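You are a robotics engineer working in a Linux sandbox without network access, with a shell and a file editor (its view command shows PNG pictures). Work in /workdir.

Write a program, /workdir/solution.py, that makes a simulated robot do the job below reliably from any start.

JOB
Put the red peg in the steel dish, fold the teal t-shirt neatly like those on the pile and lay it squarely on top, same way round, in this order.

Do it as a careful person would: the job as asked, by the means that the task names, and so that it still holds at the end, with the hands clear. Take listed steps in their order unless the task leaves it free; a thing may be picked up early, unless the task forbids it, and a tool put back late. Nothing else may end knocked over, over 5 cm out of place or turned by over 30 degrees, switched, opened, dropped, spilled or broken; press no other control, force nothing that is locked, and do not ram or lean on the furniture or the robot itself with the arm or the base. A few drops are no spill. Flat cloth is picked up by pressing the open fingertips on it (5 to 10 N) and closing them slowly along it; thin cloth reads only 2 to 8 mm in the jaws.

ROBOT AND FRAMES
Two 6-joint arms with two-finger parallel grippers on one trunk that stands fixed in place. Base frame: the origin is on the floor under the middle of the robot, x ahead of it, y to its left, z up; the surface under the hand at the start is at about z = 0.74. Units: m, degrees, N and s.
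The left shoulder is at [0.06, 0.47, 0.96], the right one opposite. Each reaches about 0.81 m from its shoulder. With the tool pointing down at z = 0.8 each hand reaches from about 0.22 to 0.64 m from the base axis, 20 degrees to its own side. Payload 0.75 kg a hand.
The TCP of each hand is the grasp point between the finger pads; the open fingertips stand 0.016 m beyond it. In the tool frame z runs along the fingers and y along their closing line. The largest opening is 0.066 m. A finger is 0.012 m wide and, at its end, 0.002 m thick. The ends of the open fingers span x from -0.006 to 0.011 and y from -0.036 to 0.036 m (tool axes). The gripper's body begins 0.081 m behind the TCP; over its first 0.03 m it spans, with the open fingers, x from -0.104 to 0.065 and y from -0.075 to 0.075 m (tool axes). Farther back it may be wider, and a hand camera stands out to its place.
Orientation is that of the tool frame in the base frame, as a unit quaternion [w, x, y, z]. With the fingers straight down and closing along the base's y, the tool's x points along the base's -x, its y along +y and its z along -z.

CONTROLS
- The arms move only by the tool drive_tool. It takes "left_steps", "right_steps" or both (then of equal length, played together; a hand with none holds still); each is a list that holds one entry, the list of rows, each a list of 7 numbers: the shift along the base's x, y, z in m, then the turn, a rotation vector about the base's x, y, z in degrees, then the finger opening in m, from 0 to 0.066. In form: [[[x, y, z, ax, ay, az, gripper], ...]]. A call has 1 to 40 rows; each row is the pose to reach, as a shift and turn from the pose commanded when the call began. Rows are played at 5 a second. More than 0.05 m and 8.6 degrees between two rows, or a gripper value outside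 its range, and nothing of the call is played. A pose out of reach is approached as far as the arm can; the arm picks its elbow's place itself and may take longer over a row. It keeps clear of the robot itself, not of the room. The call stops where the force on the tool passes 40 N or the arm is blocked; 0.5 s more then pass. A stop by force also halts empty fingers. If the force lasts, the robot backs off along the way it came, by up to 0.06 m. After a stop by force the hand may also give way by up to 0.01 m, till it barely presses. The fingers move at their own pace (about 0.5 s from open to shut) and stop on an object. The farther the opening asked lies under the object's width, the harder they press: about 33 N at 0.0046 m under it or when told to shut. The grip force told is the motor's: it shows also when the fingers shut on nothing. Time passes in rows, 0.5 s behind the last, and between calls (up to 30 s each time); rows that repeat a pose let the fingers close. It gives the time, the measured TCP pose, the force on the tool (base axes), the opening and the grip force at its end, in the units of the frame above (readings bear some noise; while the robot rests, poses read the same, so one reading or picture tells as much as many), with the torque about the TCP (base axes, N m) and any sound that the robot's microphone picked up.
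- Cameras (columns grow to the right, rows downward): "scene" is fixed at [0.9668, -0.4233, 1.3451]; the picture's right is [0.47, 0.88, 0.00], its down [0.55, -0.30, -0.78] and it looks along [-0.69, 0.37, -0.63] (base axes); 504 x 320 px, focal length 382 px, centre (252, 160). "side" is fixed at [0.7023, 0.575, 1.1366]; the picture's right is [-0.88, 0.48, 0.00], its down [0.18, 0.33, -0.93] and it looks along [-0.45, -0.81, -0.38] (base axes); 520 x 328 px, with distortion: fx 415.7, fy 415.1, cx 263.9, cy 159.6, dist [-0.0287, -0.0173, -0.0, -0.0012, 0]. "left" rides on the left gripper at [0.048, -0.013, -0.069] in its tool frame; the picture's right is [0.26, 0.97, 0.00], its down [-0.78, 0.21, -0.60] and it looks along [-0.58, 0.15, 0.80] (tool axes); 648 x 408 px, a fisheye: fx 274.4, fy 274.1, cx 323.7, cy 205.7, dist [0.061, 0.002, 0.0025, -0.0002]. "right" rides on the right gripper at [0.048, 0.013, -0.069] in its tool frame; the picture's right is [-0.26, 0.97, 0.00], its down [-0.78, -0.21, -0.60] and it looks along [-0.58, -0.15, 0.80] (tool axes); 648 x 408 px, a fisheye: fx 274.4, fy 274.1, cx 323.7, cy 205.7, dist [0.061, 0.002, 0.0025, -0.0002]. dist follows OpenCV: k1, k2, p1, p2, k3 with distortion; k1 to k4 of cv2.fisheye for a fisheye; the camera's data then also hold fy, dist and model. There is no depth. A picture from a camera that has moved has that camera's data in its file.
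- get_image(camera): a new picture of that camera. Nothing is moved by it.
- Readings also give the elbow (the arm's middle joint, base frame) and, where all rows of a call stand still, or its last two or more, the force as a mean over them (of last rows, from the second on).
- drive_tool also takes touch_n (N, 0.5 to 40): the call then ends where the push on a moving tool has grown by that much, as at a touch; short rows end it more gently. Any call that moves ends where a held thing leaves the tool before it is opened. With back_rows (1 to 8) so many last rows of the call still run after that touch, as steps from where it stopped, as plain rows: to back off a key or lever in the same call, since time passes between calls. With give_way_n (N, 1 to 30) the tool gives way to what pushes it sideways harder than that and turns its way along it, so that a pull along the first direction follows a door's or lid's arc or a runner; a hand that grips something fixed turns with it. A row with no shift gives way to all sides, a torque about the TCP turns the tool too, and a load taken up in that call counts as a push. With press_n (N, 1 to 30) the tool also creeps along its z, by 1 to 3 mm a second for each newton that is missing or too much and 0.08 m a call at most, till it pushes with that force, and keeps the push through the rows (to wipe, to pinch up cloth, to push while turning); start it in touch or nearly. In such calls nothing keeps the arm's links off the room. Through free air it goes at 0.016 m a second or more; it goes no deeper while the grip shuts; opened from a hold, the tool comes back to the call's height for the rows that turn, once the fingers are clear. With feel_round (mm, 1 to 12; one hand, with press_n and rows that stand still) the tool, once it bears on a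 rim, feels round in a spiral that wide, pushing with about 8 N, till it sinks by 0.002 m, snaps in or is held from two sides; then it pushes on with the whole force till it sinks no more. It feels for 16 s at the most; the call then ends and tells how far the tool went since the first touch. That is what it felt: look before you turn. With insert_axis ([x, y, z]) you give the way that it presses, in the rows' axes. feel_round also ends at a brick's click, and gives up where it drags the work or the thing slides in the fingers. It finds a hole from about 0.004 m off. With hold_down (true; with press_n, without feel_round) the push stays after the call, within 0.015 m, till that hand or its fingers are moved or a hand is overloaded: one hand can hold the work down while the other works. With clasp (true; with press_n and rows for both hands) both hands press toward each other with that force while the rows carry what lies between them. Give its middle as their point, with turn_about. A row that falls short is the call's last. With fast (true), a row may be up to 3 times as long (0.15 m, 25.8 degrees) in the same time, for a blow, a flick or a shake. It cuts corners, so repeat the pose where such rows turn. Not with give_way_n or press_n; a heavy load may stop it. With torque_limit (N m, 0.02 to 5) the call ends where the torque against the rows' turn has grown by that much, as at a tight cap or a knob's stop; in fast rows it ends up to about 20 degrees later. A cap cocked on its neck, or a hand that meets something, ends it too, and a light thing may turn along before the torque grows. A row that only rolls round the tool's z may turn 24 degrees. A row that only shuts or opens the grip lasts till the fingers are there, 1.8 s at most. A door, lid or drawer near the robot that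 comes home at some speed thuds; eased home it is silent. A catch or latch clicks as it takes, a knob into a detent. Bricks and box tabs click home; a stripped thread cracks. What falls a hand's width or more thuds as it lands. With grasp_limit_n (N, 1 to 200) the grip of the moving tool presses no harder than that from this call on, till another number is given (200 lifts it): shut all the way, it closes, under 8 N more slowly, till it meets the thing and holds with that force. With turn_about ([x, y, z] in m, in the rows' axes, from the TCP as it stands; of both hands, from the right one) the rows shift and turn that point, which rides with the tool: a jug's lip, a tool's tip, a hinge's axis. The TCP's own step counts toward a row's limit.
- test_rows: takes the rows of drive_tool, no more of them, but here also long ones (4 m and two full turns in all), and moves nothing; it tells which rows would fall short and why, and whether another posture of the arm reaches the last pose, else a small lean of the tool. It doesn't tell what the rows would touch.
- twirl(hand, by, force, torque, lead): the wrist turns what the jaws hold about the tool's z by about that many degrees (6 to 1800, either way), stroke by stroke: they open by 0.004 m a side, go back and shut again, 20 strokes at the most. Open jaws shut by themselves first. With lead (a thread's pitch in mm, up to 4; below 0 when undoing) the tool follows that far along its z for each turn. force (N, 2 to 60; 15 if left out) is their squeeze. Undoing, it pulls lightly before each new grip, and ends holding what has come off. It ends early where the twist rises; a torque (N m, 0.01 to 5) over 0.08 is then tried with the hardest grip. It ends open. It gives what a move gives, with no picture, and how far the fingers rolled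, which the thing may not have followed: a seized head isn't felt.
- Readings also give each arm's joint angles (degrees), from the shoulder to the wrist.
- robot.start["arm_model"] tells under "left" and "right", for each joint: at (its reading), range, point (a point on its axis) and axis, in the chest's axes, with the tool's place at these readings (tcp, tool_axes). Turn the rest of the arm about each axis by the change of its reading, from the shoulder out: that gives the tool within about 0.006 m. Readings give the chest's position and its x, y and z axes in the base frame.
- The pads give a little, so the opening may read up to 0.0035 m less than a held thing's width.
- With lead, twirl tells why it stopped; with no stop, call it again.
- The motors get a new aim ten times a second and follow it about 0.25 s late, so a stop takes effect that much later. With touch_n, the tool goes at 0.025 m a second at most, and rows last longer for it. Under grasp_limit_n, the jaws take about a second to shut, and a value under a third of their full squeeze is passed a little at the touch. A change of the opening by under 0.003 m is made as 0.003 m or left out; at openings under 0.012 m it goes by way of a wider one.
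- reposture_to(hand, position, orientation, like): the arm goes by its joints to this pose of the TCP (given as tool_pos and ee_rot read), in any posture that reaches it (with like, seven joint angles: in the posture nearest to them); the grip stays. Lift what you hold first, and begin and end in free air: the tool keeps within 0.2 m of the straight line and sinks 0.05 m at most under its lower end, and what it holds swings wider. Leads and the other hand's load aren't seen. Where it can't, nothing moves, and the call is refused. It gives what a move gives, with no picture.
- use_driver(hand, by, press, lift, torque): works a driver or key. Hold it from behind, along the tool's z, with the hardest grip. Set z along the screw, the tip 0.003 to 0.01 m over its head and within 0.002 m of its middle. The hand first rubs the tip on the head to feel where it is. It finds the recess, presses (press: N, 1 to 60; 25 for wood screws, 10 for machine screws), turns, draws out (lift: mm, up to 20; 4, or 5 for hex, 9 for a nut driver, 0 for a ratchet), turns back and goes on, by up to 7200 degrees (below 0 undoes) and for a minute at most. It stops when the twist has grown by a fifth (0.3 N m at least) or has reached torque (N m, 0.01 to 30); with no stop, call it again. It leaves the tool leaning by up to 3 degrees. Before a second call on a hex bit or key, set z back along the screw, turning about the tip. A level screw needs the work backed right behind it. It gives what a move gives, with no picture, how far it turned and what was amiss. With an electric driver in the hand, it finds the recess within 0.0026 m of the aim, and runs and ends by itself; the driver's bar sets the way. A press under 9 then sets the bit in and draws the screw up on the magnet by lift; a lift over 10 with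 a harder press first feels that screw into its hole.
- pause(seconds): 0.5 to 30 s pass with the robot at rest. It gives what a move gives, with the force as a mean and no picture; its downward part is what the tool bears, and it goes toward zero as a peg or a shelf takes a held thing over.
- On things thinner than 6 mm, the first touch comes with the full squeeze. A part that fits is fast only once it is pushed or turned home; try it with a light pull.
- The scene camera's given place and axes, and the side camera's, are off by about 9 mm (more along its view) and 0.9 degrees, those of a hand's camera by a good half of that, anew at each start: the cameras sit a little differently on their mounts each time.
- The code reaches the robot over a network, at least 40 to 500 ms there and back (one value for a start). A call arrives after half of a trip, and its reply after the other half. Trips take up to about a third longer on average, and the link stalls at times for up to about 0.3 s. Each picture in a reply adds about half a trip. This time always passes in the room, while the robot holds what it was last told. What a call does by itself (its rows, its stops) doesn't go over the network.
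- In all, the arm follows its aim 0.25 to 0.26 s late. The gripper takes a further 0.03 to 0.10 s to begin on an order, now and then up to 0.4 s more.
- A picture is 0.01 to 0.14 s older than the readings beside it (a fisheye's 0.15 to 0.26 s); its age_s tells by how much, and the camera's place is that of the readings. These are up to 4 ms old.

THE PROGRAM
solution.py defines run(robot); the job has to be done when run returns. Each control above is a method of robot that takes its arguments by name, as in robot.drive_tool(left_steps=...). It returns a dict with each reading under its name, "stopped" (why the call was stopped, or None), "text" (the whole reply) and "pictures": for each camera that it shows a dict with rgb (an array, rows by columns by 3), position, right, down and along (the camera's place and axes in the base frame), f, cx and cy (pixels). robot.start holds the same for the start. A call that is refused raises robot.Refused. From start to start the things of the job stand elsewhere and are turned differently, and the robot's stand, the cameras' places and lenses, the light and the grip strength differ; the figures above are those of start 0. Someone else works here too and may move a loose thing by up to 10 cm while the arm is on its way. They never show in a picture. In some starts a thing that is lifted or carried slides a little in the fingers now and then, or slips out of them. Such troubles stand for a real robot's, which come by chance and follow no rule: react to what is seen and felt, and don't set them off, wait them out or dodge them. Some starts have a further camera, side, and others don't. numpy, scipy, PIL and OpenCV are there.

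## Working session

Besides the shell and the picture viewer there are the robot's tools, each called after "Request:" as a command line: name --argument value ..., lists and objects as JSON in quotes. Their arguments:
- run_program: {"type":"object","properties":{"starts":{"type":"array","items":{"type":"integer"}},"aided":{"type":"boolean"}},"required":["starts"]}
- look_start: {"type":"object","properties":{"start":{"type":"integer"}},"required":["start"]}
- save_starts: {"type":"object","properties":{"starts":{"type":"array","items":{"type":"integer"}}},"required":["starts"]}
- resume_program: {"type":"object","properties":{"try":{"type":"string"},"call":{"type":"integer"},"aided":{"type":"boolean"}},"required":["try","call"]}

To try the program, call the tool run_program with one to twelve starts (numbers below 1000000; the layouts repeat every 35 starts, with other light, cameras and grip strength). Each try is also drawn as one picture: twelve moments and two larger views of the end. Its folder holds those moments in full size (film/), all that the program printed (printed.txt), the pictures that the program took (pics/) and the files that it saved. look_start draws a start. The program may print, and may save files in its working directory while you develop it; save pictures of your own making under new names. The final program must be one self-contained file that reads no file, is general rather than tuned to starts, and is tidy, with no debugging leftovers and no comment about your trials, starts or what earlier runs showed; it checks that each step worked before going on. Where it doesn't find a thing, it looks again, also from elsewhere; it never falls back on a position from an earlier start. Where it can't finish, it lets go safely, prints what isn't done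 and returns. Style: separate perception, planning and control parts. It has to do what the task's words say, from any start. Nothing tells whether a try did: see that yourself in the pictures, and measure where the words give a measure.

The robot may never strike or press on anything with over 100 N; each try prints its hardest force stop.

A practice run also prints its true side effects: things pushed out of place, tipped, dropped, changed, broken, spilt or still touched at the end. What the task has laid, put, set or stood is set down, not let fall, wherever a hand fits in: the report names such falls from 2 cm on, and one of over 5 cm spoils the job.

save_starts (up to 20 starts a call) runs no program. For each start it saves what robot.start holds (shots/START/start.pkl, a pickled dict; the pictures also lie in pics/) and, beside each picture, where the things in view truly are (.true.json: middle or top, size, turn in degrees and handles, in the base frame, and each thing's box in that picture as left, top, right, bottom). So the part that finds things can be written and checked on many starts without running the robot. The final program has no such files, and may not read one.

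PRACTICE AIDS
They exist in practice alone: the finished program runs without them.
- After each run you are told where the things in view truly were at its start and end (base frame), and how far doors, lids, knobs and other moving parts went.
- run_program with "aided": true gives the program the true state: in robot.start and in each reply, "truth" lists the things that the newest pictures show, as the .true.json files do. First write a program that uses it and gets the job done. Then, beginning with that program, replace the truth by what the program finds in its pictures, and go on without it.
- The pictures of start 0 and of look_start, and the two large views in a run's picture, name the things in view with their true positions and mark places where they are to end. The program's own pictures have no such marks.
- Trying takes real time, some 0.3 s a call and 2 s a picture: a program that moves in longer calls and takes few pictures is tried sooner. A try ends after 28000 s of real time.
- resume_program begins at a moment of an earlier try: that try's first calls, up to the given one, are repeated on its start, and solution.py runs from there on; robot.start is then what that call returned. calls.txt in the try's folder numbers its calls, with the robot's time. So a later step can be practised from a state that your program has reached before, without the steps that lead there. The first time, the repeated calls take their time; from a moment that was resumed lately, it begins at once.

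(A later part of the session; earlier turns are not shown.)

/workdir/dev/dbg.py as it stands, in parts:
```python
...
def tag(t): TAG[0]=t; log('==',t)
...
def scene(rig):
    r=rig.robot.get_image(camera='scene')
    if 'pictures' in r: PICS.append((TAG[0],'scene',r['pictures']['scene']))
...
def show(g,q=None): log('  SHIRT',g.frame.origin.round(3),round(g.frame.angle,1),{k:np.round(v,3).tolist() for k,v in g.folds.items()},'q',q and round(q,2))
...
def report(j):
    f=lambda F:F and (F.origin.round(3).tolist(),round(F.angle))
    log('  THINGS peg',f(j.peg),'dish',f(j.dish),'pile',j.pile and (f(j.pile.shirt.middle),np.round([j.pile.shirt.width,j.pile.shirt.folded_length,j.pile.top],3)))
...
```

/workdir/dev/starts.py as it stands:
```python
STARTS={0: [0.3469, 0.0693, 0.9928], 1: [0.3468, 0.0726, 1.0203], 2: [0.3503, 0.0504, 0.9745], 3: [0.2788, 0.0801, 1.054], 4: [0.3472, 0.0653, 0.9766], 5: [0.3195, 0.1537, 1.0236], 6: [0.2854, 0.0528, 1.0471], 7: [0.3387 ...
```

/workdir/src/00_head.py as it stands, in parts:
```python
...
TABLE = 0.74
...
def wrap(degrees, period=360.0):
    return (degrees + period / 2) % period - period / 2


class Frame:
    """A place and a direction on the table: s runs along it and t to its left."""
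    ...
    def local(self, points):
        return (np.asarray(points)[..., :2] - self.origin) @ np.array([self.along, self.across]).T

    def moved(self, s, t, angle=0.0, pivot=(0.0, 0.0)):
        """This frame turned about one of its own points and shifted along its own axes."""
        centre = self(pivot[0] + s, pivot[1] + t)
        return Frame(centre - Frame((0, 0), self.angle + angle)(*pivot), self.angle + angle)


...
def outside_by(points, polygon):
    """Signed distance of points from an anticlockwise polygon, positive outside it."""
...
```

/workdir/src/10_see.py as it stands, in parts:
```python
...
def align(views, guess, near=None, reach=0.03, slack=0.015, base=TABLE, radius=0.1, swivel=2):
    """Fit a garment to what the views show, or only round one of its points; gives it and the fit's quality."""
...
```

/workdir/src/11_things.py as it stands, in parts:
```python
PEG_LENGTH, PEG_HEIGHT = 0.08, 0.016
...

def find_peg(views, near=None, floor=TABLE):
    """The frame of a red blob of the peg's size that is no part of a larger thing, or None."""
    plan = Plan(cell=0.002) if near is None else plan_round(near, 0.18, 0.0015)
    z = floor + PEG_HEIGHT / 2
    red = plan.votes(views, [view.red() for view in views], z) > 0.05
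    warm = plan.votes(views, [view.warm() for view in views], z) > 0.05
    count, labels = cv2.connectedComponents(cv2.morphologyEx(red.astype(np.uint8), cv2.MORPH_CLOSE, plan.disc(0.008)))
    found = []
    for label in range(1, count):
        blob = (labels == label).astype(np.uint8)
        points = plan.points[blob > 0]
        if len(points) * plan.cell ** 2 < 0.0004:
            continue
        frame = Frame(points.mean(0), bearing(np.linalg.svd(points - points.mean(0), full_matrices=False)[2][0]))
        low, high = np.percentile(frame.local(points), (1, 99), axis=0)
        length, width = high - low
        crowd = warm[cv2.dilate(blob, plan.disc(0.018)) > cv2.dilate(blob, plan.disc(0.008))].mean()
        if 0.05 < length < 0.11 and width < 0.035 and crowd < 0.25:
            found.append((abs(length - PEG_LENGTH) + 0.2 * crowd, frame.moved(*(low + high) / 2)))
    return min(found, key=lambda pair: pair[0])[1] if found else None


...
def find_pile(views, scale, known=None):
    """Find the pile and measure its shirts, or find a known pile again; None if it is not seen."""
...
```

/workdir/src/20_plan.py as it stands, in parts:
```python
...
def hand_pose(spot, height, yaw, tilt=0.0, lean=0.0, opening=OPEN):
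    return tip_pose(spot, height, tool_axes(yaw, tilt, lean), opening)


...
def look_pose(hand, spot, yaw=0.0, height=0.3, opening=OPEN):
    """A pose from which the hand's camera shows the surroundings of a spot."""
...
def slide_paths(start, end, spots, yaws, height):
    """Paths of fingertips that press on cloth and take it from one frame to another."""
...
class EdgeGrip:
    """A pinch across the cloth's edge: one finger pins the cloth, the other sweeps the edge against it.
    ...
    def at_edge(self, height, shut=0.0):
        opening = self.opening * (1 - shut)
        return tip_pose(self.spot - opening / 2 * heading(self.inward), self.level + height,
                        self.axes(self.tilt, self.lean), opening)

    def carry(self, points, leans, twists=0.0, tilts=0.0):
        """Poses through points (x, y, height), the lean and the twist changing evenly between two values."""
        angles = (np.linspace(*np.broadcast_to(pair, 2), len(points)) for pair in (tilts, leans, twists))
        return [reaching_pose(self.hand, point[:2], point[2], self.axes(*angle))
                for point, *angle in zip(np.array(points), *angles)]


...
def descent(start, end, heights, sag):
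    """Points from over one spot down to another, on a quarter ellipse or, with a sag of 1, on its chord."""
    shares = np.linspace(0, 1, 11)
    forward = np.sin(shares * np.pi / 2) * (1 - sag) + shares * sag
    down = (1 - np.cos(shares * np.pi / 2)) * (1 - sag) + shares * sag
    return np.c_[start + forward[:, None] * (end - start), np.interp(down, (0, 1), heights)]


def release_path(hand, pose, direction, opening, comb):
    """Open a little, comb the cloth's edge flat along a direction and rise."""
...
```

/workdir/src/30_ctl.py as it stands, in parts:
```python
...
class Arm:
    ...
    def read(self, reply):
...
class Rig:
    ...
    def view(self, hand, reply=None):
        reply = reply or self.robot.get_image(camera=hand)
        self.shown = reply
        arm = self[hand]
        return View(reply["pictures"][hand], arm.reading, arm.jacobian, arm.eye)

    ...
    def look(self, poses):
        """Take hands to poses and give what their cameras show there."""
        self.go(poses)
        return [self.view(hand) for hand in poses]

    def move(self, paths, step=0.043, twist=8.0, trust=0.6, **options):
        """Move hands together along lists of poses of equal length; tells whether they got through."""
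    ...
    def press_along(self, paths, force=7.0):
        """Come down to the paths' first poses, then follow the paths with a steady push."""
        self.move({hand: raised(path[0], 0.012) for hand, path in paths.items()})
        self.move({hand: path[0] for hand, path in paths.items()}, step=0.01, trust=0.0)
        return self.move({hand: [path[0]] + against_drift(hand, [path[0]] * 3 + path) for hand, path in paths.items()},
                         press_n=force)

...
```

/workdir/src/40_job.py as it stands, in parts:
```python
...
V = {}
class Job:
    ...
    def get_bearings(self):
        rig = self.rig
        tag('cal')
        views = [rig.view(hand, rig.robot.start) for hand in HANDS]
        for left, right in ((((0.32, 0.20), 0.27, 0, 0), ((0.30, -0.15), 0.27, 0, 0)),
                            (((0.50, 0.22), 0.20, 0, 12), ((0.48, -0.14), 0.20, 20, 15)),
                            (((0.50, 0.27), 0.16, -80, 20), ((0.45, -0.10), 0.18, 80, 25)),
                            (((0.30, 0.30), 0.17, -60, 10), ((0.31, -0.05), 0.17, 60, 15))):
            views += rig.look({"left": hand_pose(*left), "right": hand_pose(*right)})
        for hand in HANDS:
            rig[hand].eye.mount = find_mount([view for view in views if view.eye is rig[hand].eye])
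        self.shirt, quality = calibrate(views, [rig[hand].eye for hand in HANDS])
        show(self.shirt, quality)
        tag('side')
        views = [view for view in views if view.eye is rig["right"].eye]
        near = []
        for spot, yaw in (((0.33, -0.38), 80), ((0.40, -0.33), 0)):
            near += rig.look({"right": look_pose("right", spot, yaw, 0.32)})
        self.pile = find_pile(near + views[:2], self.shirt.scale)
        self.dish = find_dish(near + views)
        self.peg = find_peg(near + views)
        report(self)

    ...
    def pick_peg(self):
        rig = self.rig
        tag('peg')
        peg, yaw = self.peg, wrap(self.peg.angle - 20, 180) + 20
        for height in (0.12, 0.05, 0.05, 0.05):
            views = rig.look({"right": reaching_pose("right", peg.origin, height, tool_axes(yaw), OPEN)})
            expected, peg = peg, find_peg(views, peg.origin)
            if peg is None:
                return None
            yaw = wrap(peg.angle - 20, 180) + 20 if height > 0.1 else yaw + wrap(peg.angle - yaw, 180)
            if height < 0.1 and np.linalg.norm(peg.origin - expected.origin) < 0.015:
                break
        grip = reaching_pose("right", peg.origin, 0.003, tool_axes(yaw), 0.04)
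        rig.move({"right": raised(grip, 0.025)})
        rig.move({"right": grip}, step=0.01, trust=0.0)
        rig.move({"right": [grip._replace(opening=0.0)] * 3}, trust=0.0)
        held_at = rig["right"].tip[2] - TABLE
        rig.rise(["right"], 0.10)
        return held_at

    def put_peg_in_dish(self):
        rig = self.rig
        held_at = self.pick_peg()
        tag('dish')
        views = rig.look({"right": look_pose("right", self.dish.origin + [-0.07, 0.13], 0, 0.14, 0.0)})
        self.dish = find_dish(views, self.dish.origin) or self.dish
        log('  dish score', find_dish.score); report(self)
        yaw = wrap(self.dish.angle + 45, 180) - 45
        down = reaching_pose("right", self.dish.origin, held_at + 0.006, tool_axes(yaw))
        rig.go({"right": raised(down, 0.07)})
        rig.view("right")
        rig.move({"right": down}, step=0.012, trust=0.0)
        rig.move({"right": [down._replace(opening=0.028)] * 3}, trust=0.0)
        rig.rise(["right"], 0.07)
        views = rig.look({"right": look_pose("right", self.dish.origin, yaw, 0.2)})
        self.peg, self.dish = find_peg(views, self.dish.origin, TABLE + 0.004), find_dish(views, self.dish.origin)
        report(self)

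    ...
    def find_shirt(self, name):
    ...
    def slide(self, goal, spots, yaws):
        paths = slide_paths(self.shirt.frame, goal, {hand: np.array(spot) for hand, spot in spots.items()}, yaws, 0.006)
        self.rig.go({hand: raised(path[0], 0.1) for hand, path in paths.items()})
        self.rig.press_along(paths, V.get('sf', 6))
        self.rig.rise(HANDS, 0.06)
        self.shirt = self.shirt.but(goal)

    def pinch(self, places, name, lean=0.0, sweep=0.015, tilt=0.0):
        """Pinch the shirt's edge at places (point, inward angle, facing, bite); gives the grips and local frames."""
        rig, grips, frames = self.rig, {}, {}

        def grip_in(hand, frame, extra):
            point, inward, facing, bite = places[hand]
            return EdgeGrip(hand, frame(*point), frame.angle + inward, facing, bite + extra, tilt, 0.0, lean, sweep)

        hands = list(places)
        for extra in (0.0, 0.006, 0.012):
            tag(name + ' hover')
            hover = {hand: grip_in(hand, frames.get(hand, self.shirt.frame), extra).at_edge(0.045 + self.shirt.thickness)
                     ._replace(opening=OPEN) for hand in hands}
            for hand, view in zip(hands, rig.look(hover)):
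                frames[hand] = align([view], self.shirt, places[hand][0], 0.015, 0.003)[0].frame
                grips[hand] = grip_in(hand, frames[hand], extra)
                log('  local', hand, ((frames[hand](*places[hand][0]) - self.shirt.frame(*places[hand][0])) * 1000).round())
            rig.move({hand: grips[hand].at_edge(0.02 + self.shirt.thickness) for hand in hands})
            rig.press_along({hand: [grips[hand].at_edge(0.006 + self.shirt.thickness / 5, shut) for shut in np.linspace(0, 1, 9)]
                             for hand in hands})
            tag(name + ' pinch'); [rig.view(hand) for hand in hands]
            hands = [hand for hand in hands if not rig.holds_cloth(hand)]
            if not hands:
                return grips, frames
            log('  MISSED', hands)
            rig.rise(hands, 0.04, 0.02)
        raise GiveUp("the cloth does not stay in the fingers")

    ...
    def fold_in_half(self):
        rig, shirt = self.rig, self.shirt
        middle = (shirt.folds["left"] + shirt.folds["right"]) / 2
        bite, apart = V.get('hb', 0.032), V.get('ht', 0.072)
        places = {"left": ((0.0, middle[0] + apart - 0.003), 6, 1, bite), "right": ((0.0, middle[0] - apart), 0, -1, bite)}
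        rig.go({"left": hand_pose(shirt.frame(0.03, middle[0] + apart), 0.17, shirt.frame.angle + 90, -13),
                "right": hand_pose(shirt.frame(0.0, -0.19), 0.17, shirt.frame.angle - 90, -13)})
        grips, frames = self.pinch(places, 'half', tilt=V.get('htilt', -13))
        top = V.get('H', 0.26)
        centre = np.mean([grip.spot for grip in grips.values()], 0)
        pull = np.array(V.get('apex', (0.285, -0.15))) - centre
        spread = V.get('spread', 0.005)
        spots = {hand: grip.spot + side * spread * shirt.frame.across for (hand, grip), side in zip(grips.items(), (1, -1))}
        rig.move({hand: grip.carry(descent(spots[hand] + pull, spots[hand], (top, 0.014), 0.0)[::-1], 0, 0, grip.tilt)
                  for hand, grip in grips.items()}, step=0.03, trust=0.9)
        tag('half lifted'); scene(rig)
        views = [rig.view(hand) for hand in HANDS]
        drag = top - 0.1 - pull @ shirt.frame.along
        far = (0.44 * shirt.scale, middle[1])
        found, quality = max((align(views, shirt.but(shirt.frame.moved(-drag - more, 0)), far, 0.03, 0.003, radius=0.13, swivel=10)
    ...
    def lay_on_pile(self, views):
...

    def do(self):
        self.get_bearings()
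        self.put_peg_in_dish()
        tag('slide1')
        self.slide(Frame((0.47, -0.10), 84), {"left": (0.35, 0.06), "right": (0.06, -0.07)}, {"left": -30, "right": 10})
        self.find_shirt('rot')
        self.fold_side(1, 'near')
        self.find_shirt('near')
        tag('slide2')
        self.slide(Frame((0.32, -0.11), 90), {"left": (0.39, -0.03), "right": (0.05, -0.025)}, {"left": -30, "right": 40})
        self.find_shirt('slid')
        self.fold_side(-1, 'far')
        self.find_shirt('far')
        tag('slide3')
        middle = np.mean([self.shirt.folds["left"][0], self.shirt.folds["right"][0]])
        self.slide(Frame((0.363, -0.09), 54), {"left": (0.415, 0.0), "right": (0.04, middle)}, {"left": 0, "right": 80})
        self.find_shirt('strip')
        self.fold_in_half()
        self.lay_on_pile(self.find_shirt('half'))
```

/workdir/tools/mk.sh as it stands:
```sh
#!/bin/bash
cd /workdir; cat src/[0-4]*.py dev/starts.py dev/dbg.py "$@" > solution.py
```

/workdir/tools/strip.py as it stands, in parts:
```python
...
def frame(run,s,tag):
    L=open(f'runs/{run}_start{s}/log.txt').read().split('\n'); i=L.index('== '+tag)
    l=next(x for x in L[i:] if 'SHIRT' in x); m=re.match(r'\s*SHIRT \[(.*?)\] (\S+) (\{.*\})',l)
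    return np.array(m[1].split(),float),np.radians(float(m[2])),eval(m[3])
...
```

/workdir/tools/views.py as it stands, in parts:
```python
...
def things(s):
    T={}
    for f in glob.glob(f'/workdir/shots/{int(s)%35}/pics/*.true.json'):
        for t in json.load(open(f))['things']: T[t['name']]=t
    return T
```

View /workdir/viz/m1.png

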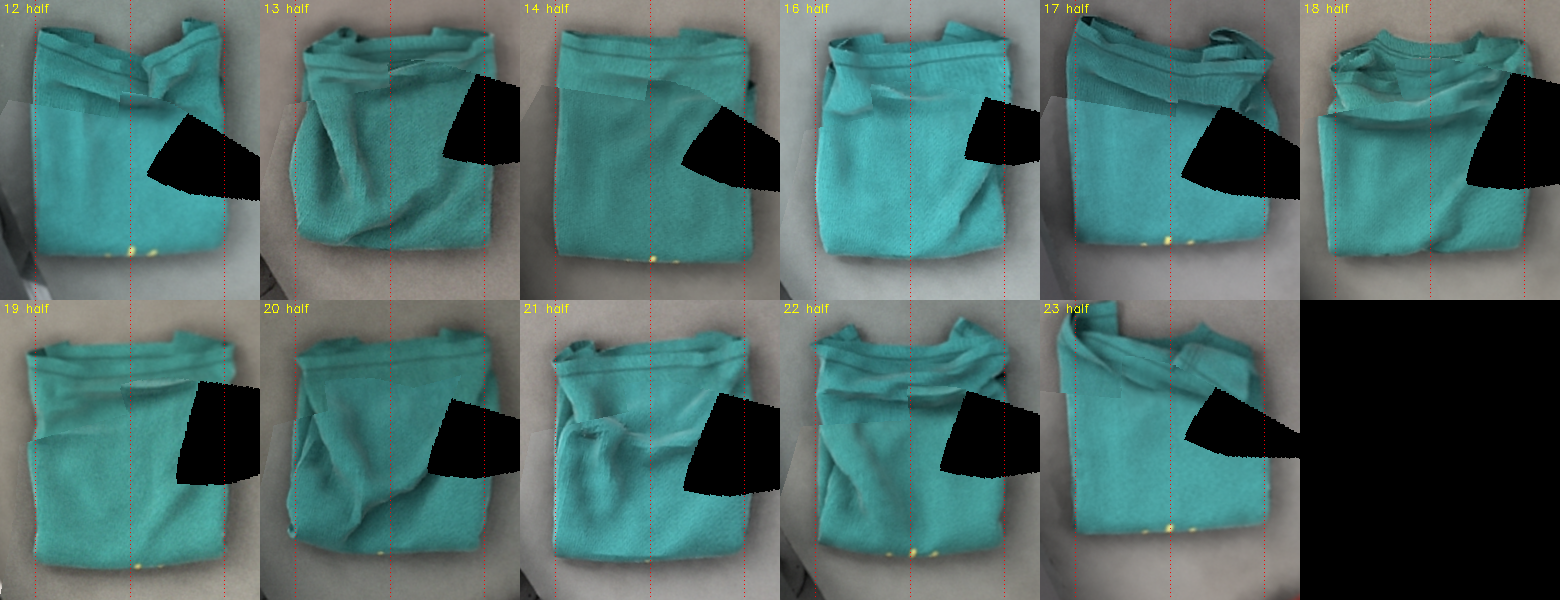

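```bash
cd /workdir; python3 tools/strip.py 014 12,13,14,16,17,18,19,20,21,22,23 6 1.0 -0.03,0.48,0.13,0.748 strip; for s in 12 13 14 16 17 18 19 20 21 22 23; do echo -n "$s: "; sed -n '/^== half hover/,/^== half over/p' runs/014_start$s/log.txt | grep -E ' w 0.00' | awk '{printf "%s %s  ", $2, $NF}'; echo; done
```

```text
12: left 0.0057  right 0.0049  left 0.0053  right 0.0038  left 0.0053  right 0.0038  
13: left 0.0037  right 0.0037  left 0.0034  right 0.0027  left 0.0034  right 0.0026  
14: left 0.0065  right 0.0042  left 0.0046  right 0.0042  left 0.0046  right 0.0042  
16: left 0.0039  right 0.0048  left 0.0034  right 0.0039  left 0.0034  right 0.0039  
17: left 0.0065  right 0.0067  left 0.0065  right 0.0029  left 0.007  right 0.0029  
18: left 0.0022  right 0.0053  left 0.0022  right 0.0031  left 0.0022  right 0.0031  
19: left 0.004  right 0.0041  left 0.0037  right 0.0041  left 0.0035  right 0.004  
20: left 0.0032  right 0.0029  left 0.0032  right 0.0029  left 0.0032  right 0.0029  
21: left 0.0046  right 0.0034  left 0.0041  right 0.0032  left 0.0041  right 0.0031  
22: left 0.005  right 0.0045  left 0.0043  right 0.0029  left 0.0043  right 0.0029  
23: left 0.0061  right 0.0061  left 0.004  right 0.0058  left 0.004  right 0.0058  
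```

View /workdir/viz/m1.png

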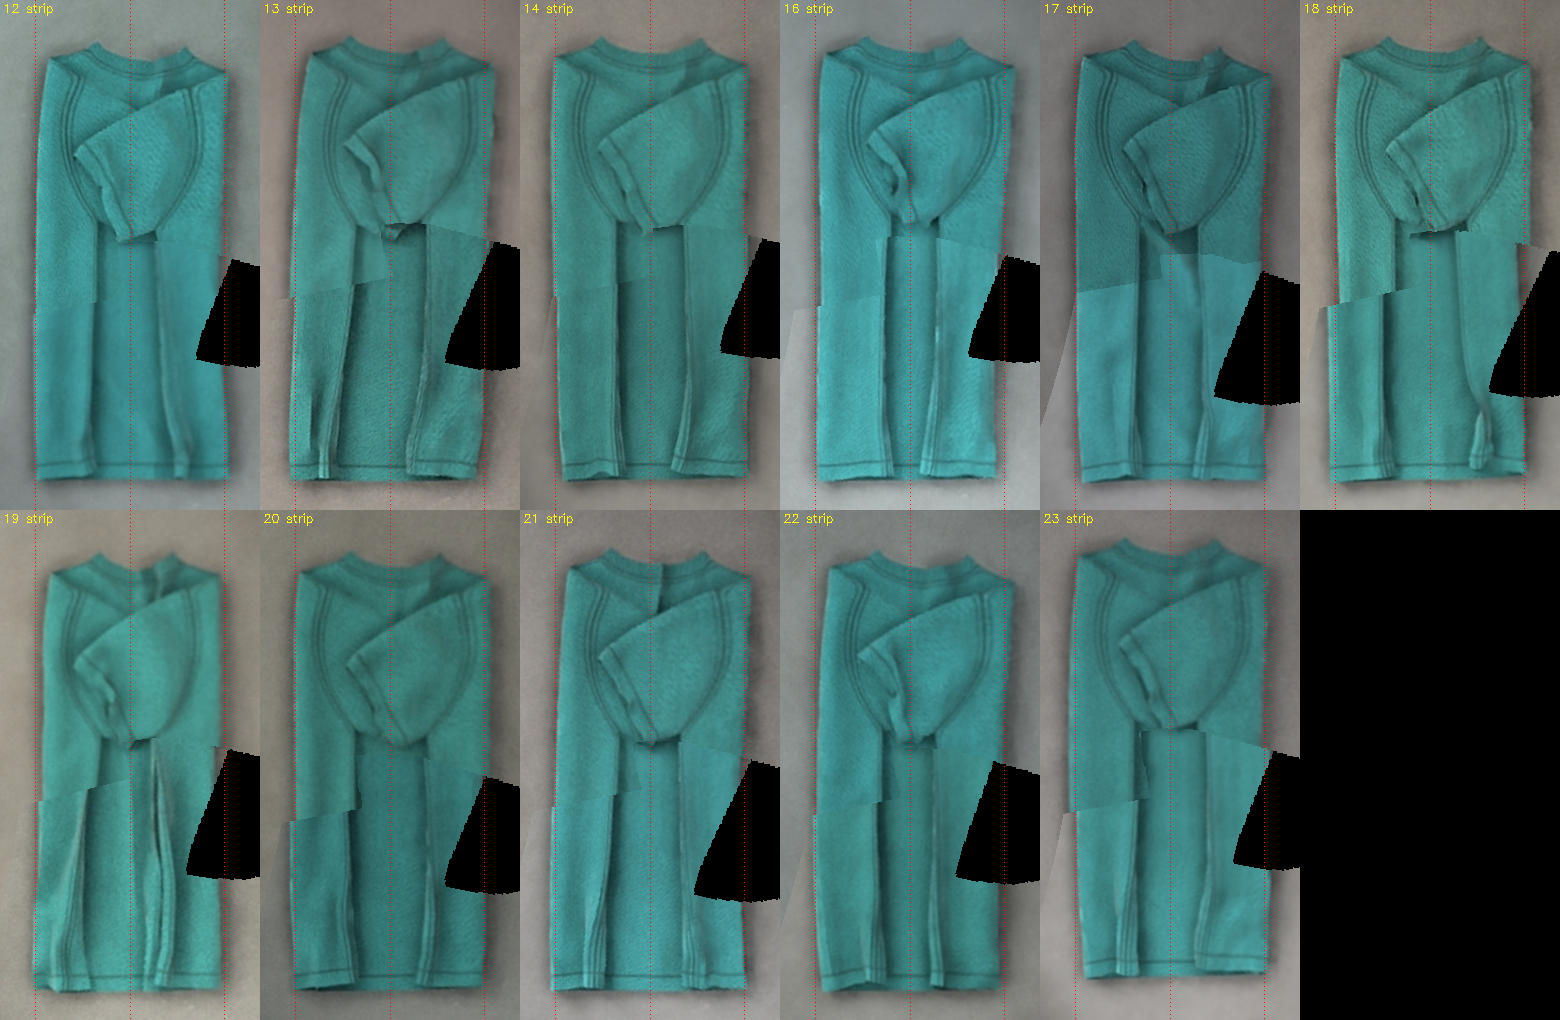

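```bash
cd /workdir; sed -n '/^== side/,$p' runs/014_start15/log.txt | cut -c1-200 | head -30; cat tools/show.py; cat tools/stubs.py; python3 - <<'E'
import sys; sys.path.insert(0,'tools')
from views import things
T=things('15'); print({k:T[k]['centre'] for k in T if 'peg' in k or 'folded' in k or 'dish' in k})
E
python3 tools/top.py 014 15 3 1.0 0.1,0.6,-0.55,0.0,0.748 side peg; cat tools/views.py
```

```text
== side
t=14.6 right tip [ 0.33  -0.392  1.066] err [2. 3. 5.] dR [1.4 0.  0. ] F [ 0.9  1.1 -6.8] w 0.0659
t=17.7 right tip [ 0.386 -0.327  1.061] err [2. 3. 0.] dR [-0.5  0.3 -0.8] F [-13.4  -5.2  -8.1] w 0.0659
  seams 4.86 0.5
  THINGS peg ([0.318, -0.144], -111) dish ([0.562, -0.301], 92) pile (([0.349, -0.352], 2), array([0.176, 0.22 , 0.799]))
== peg
t=22.6 right tip [ 0.316 -0.148  0.856] err [-3. -5. -4.] dR [-0.5  0.1  1.2] F [-5.1 -8.1  2.9] w 0.0659
t=24.1 right tip [ 0.317 -0.145  0.789] err [-3. -4. -1.] dR [-0.3 -0.   0.8] F [2.7 1.6 5.1] w 0.0659
t=27.2 right tip [ 0.401 -0.262  0.791] err [-1.  1.  1.] dR [-1.  -1.1 -0.7] F [-0.6 -0.4 -5.7] w 0.0659
== dish
t=29.1 right tip [ 0.486 -0.164  0.885] err [2. 7. 4.] dR [-0.   0.7 -0.7] F [-20.3 -14.   -3.2] w 0.0
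  dish score 0.054911110550165176
  THINGS peg ([0.318, -0.144], -111) dish ([0.562, -0.301], 92) pile (([0.349, -0.352], 2), array([0.176, 0.22 , 0.799]))
Traceback (most recent call last):
  File "solution.py", line 1223, in run
    try: main(robot)
         ~~~~^^^^^^^
  File "solution.py", line 1231, in main
    V.update(VAR.get(which(robot),{})); log(V); Job(robot).do()
                                                ~~~~~~~~~~~~~^^
  File "solution.py", line 1144, in do
    self.put_peg_in_dish()
    ~~~~~~~~~~~~~~~~~~~~^^
  File "solution.py", line 987, in put_peg_in_dish
    down = reaching_pose("right", self.dish.origin, held_at + 0.006, tool_axes(yaw))
                                                    ~~~~~~~~^~~~~~~
TypeError: unsupported operand type(s) for +: 'NoneType' and 'float'

import sys,pickle,glob; sys.path.insert(0,'tools')
from geo import *; from montage import montage
# usage: show.py run starts(comma) cols scale filter...
run,starts,cols,scale=sys.argv[1],sys.argv[2].split(','),int(sys.argv[3]),float(sys.argv[4]); flt=sys.argv[5:]
ims=[];labs=[]
for s in starts:
    for tag,cam,p in pickle.load(open(f'runs/{run}_start{s}/pics.pkl','rb')):
        lab=f'{s} {tag} {cam}'
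        if not flt or any(f in lab for f in flt): ims.append(p['rgb'][:,:,::-1].copy()); labs.append(lab)
cv2.imwrite('viz/m1.png',montage(ims,cols,scale,labs))
def _F(n,off=0): t=f.T[n]; return S.Frame(t['centre'],t['yaw']+off)
S.find_peg=lambda *a,**k:_F('red peg'); S.find_dish=lambda *a,**k:_F('steel dish')
S.find_pile=lambda *a,**k:S.Pile(S.Garment(_F('folded orange t-shirt',90).moved(-0.3375,0),1.0).folded(0.189,0.229),0.80)
S.align=lambda v,g,*a,**k:(g,1.0)
S.find_dish.score=1
_n=[0]
def _al(v,g,*a,**k): _n[0]+=1; return g,1.0+1e-4*_n[0]
S.align=_al
import pickle,glob,json,numpy as np
exec(''.join(open(f).read() for f in sorted(glob.glob('/workdir/src/[0-3]*.py'))))
def views_of(run,s,tags,hands=HANDS):
    out=[]
    for t,h,p in pickle.load(open(f'/workdir/runs/{run}_start{s}/pics.pkl','rb')):
        if h in hands and t in tags:
            r=p['raw']; e=HandEye(); e.values=r['values']; e.mount=r['mount']; rd=Pose(*r['reading'])
            v=View(p,rd,r['jacobian'],e); v.lens=r['lens']; v.lens_axes=r['lens_axes']; v.tag=t; v.hand=h; out.append(v)
    return out
def things(s):
    T={}
    for f in glob.glob(f'/workdir/shots/{int(s)%35}/pics/*.true.json'):
        for t in json.load(open(f))['things']: T[t['name']]=t
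    return TTraceback (most recent call last):
  File "<stdin>", line 3, in <module>
KeyError: 'centre'
```

View /workdir/viz/m1.png

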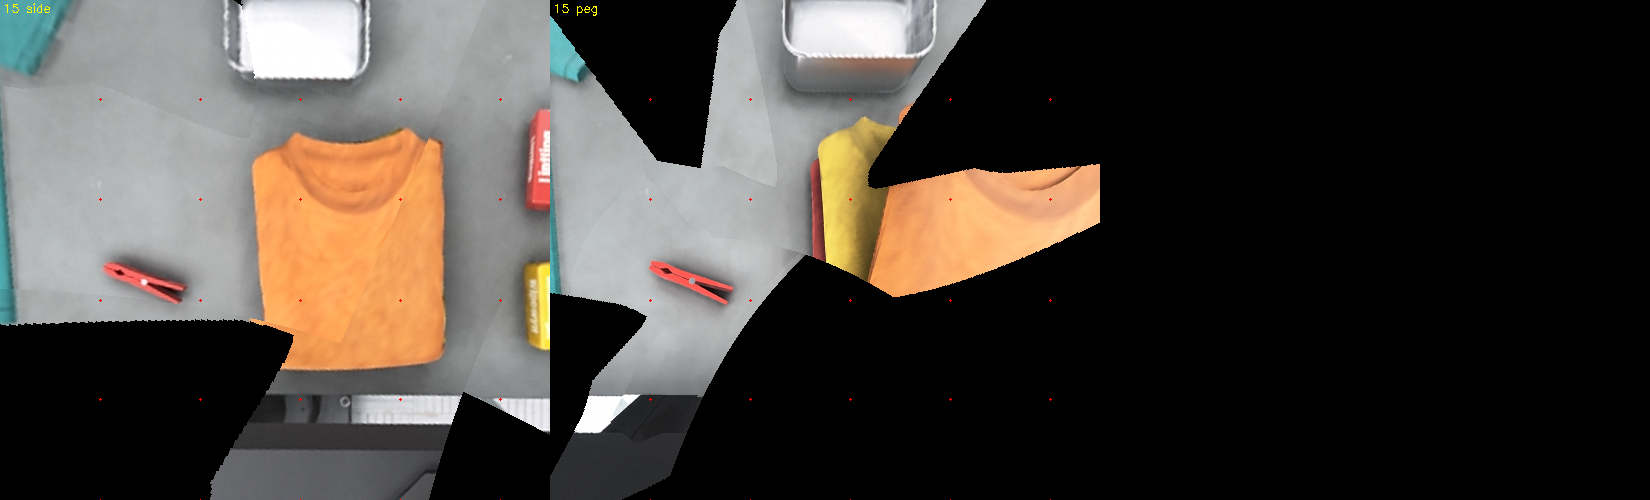

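```bash
cd /workdir; cp -r src src_old14; python3 - <<'E'
import re
p='src/11_things.py'; s=open(p).read()
s=s.replace('def find_peg(views, near=None, floor=TABLE):','def find_peg(views, pile, near=None, floor=TABLE):')
s=s.replace('''        if 0.05 < length < 0.11 and width < 0.035 and crowd < 0.25:
            found.append((abs(length - PEG_LENGTH) + 0.2 * crowd, frame.moved(*(low + high) / 2)))''',
'''        on_pile = outside_by(pile.shirt.frame.local(frame.origin[None]), pile.shirt.outline)[0] < 0.012
        if 0.05 < length < 0.11 and width < 0.035 and crowd < 0.25 and not on_pile:
            away = 0 if near is None else np.linalg.norm(frame.origin - near)
            found.append((abs(length - PEG_LENGTH) + 0.2 * crowd + 0.2 * away, frame.moved(*(low + high) / 2)))''')
open(p,'w').write(s)
p='src/40_job.py'; s=open(p).read()
s=s.replace('find_peg(near + views)','find_peg(near + views, self.pile)').replace('find_peg(views, peg.origin)','find_peg(views, self.pile, peg.origin)').replace('find_peg(views, self.dish.origin, TABLE','find_peg(views, self.pile, self.dish.origin, TABLE')
s=s.replace('paths = slide_paths(self.shirt.frame, goal, {hand: np.array(spot) for hand, spot in spots.items()}, yaws, 0.006)',
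 'paths = slide_paths(self.shirt.frame, goal, {hand: np.array(spot) for hand, spot in spots.items()}, yaws, 0.006 + self.shirt.thickness ** 2 * 8)')
s=s.replace("""np.linspace(0, 1, 9)]
                             for hand in hands})""","""np.linspace(0, 1, 9)]
                             for hand in hands}, V.get('hf', 7) if name == 'half' else 7)""")
s=s.replace("V.get('hb', 0.032)","V.get('hb', 0.027)").replace("V.get('spread', 0.005)","V.get('spread', 0.009)")
new='''    def turn_onto_pile(self, views):
        rig, shirt = self.rig, self.shirt
        tag('slide4')
        goal = self.pile.shirt.middle
        middle = shirt.frame.local(shirt.middle.origin)
        beside = goal.moved(0, (-0.06 - goal.origin[1]) / goal.across[1])
        beside = Frame((max(beside.origin[0], 0.325), beside.origin[1]), goal.angle)
        self.slide(beside.moved(*-middle), {"left": middle + (0.07, 0.06), "right": middle - (0.07, 0.06)}, {"left": 7, "right": 7})
        tag('pile')
        seen = rig.look({"left": look_pose("left", (0.35, 0.35)), "right": look_pose("right", goal.origin + [0.03, 0], 0, 0.32)})[1:]
        self.pile = find_pile(seen, shirt.scale, self.pile) or self.pile
        report(self)
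        tag('bundle')
        views = rig.look({"right": look_pose("right", beside(0.03, 0.0), beside.angle, 0.25)})
        shirt, quality = align(views, self.shirt, slack=0.006)
        show(shirt, quality)
        goal, middle, bite = self.pile.shirt.middle, shirt.middle, V.get('pb', 0.045)
        grip = EdgeGrip("right", middle(V.get('ps', 0.0), shirt.width / 2), middle.angle - 90, 1, bite, sweep=0.02)
        tag('bundle hover')
        rig.look({"right": grip.at_edge(0.045)})
        rig.press_along({"right": [grip.at_edge(0.012, shut) for shut in np.linspace(0, 1, 9)]}, V.get('pf', 7))
        tag('bundle pinch'); rig.view("right")
        level, span = self.pile.top - TABLE + 0.005, shirt.width - bite
        twist, high, lean = wrap(goal.angle - middle.angle), V.get('h1', 0.11), V.get('hang', -20)
        end = goal(V.get('ps', 0.0), bite - shirt.width / 2 - V.get('px', 0.0))
        rim = goal(V.get('ps', 0.0), self.pile.shirt.width / 2)
        top = grip.spot - span * V.get('tu', 0.9) * middle.across
        points = descent(top, grip.spot, (high, 0.015), V.get('lsag', 0.2))[::-1]
        rig.move({"right": grip.carry(points, (0, lean / 2))}, step=0.03, trust=0.9)
        tag('hanging'); scene(rig); rig.view("right")
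        over = rim - V.get('ov', 0.02) * goal.across
        rig.move({"right": grip.carry([np.r_[top + (over - top) * w, high + (V.get('h2', high) - high) * w] for w in np.linspace(0, 1, 8)], (lean / 2, lean), (0, twist))}, step=0.02)
        scene(rig); rig.view("right")
        heights = np.interp(np.linspace(0, 1, 9), (0, V.get('dn', 0.5), 1), (V.get('h2', high), level + 0.032, level + V.get('pz', 0.026)))
        path = grip.carry([np.r_[over + (end - over) * w, z] for w, z in zip(np.linspace(0, 1, 9), heights)], (lean, V.get('pl1', lean)), twist)
        rig.move({"right": path[:5]}, step=0.02)
        tag('laying'); scene(rig); rig.view("right")
        rig.move({"right": path[5:]}, step=0.02)
        tag('laid'); scene(rig); rig.view("right")
        rig.move({"right": release_path("right", rig["right"].aim, -goal.across, V.get('pg', 0.024), V.get('pcomb', 0.02))})
        tag('end')
        rig.look({"right": look_pose("right", self.pile.shirt.middle.origin + [0.0, 0.03], 90, 0.3)})
        rig.look({"right": look_pose("right", self.pile.shirt.middle.origin + [0.01, 0], 0, 0.32)})
        rig.look({"right": hand_pose(self.pile.shirt.middle.origin + [0.03, 0.2], 0.12, 90, -15)}); scene(rig)

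    def do(self):'''
s=s.replace('    def do(self):',new).replace("self.lay_on_pile(self.find_shirt('half'))","self.turn_onto_pile(self.find_shirt('half'))")
open(p,'w').write(s)
E
cat > dev/var.py <<'E'
VAR={0:dict(),1:dict(hang=0,hf=10),2:dict(hang=-40),3:dict(h1=0.09,hf=10),
4:dict(h1=0.13),5:dict(h1=0.13,hang=0,hf=10),6:dict(h1=0.13,hang=-40,hb=0.03),7:dict(pb=0.035,hf=10,hb=0.03),
8:dict(pb=0.035,h1=0.125,hang=-10,hb=0.03),9:dict(h1=0.10,h2=0.13,dn=0.8,hf=10,hb=0.03),10:dict(h1=0.10,hang=0,dn=0.3,hf=5),11:dict(pb=0.035,h1=0.10,hang=-40,hf=5)}
E
tools/mk.sh dev/var.py; python3 tools/dry.py 0,1,2,3,5,7,11
```

```text
start 0 clock 186
   == slide4 4   HANDS CLOSE 0.035
start 1 clock 186
   == slide4 4   HANDS CLOSE 0.035
start 2 clock 187
   == slide4 4   HANDS CLOSE 0.035
start 3 clock 186
   == slide4 4   HANDS CLOSE 0.035
start 5 clock 186
   == slide4 5   HANDS CLOSE 0.035
start 7 clock 186
   == slide4 5   HANDS CLOSE 0.035
   == slide4 1   PLATE right [ 0.26  -0.134  0.768]
start 11 clock 188
   == slide4 4   HANDS CLOSE 0.035
```

```bash
cd /workdir; sed -i 's/max(beside.origin\[0\], 0.325)/max(beside.origin[0], 0.335)/' src/40_job.py; tools/mk.sh dev/var.py; python3 tools/dry.py 7,4
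```

```text
start 7 clock 186
   == slide4 4   HANDS CLOSE 0.035
start 4 clock 188
   == slide4 4   HANDS CLOSE 0.035
```

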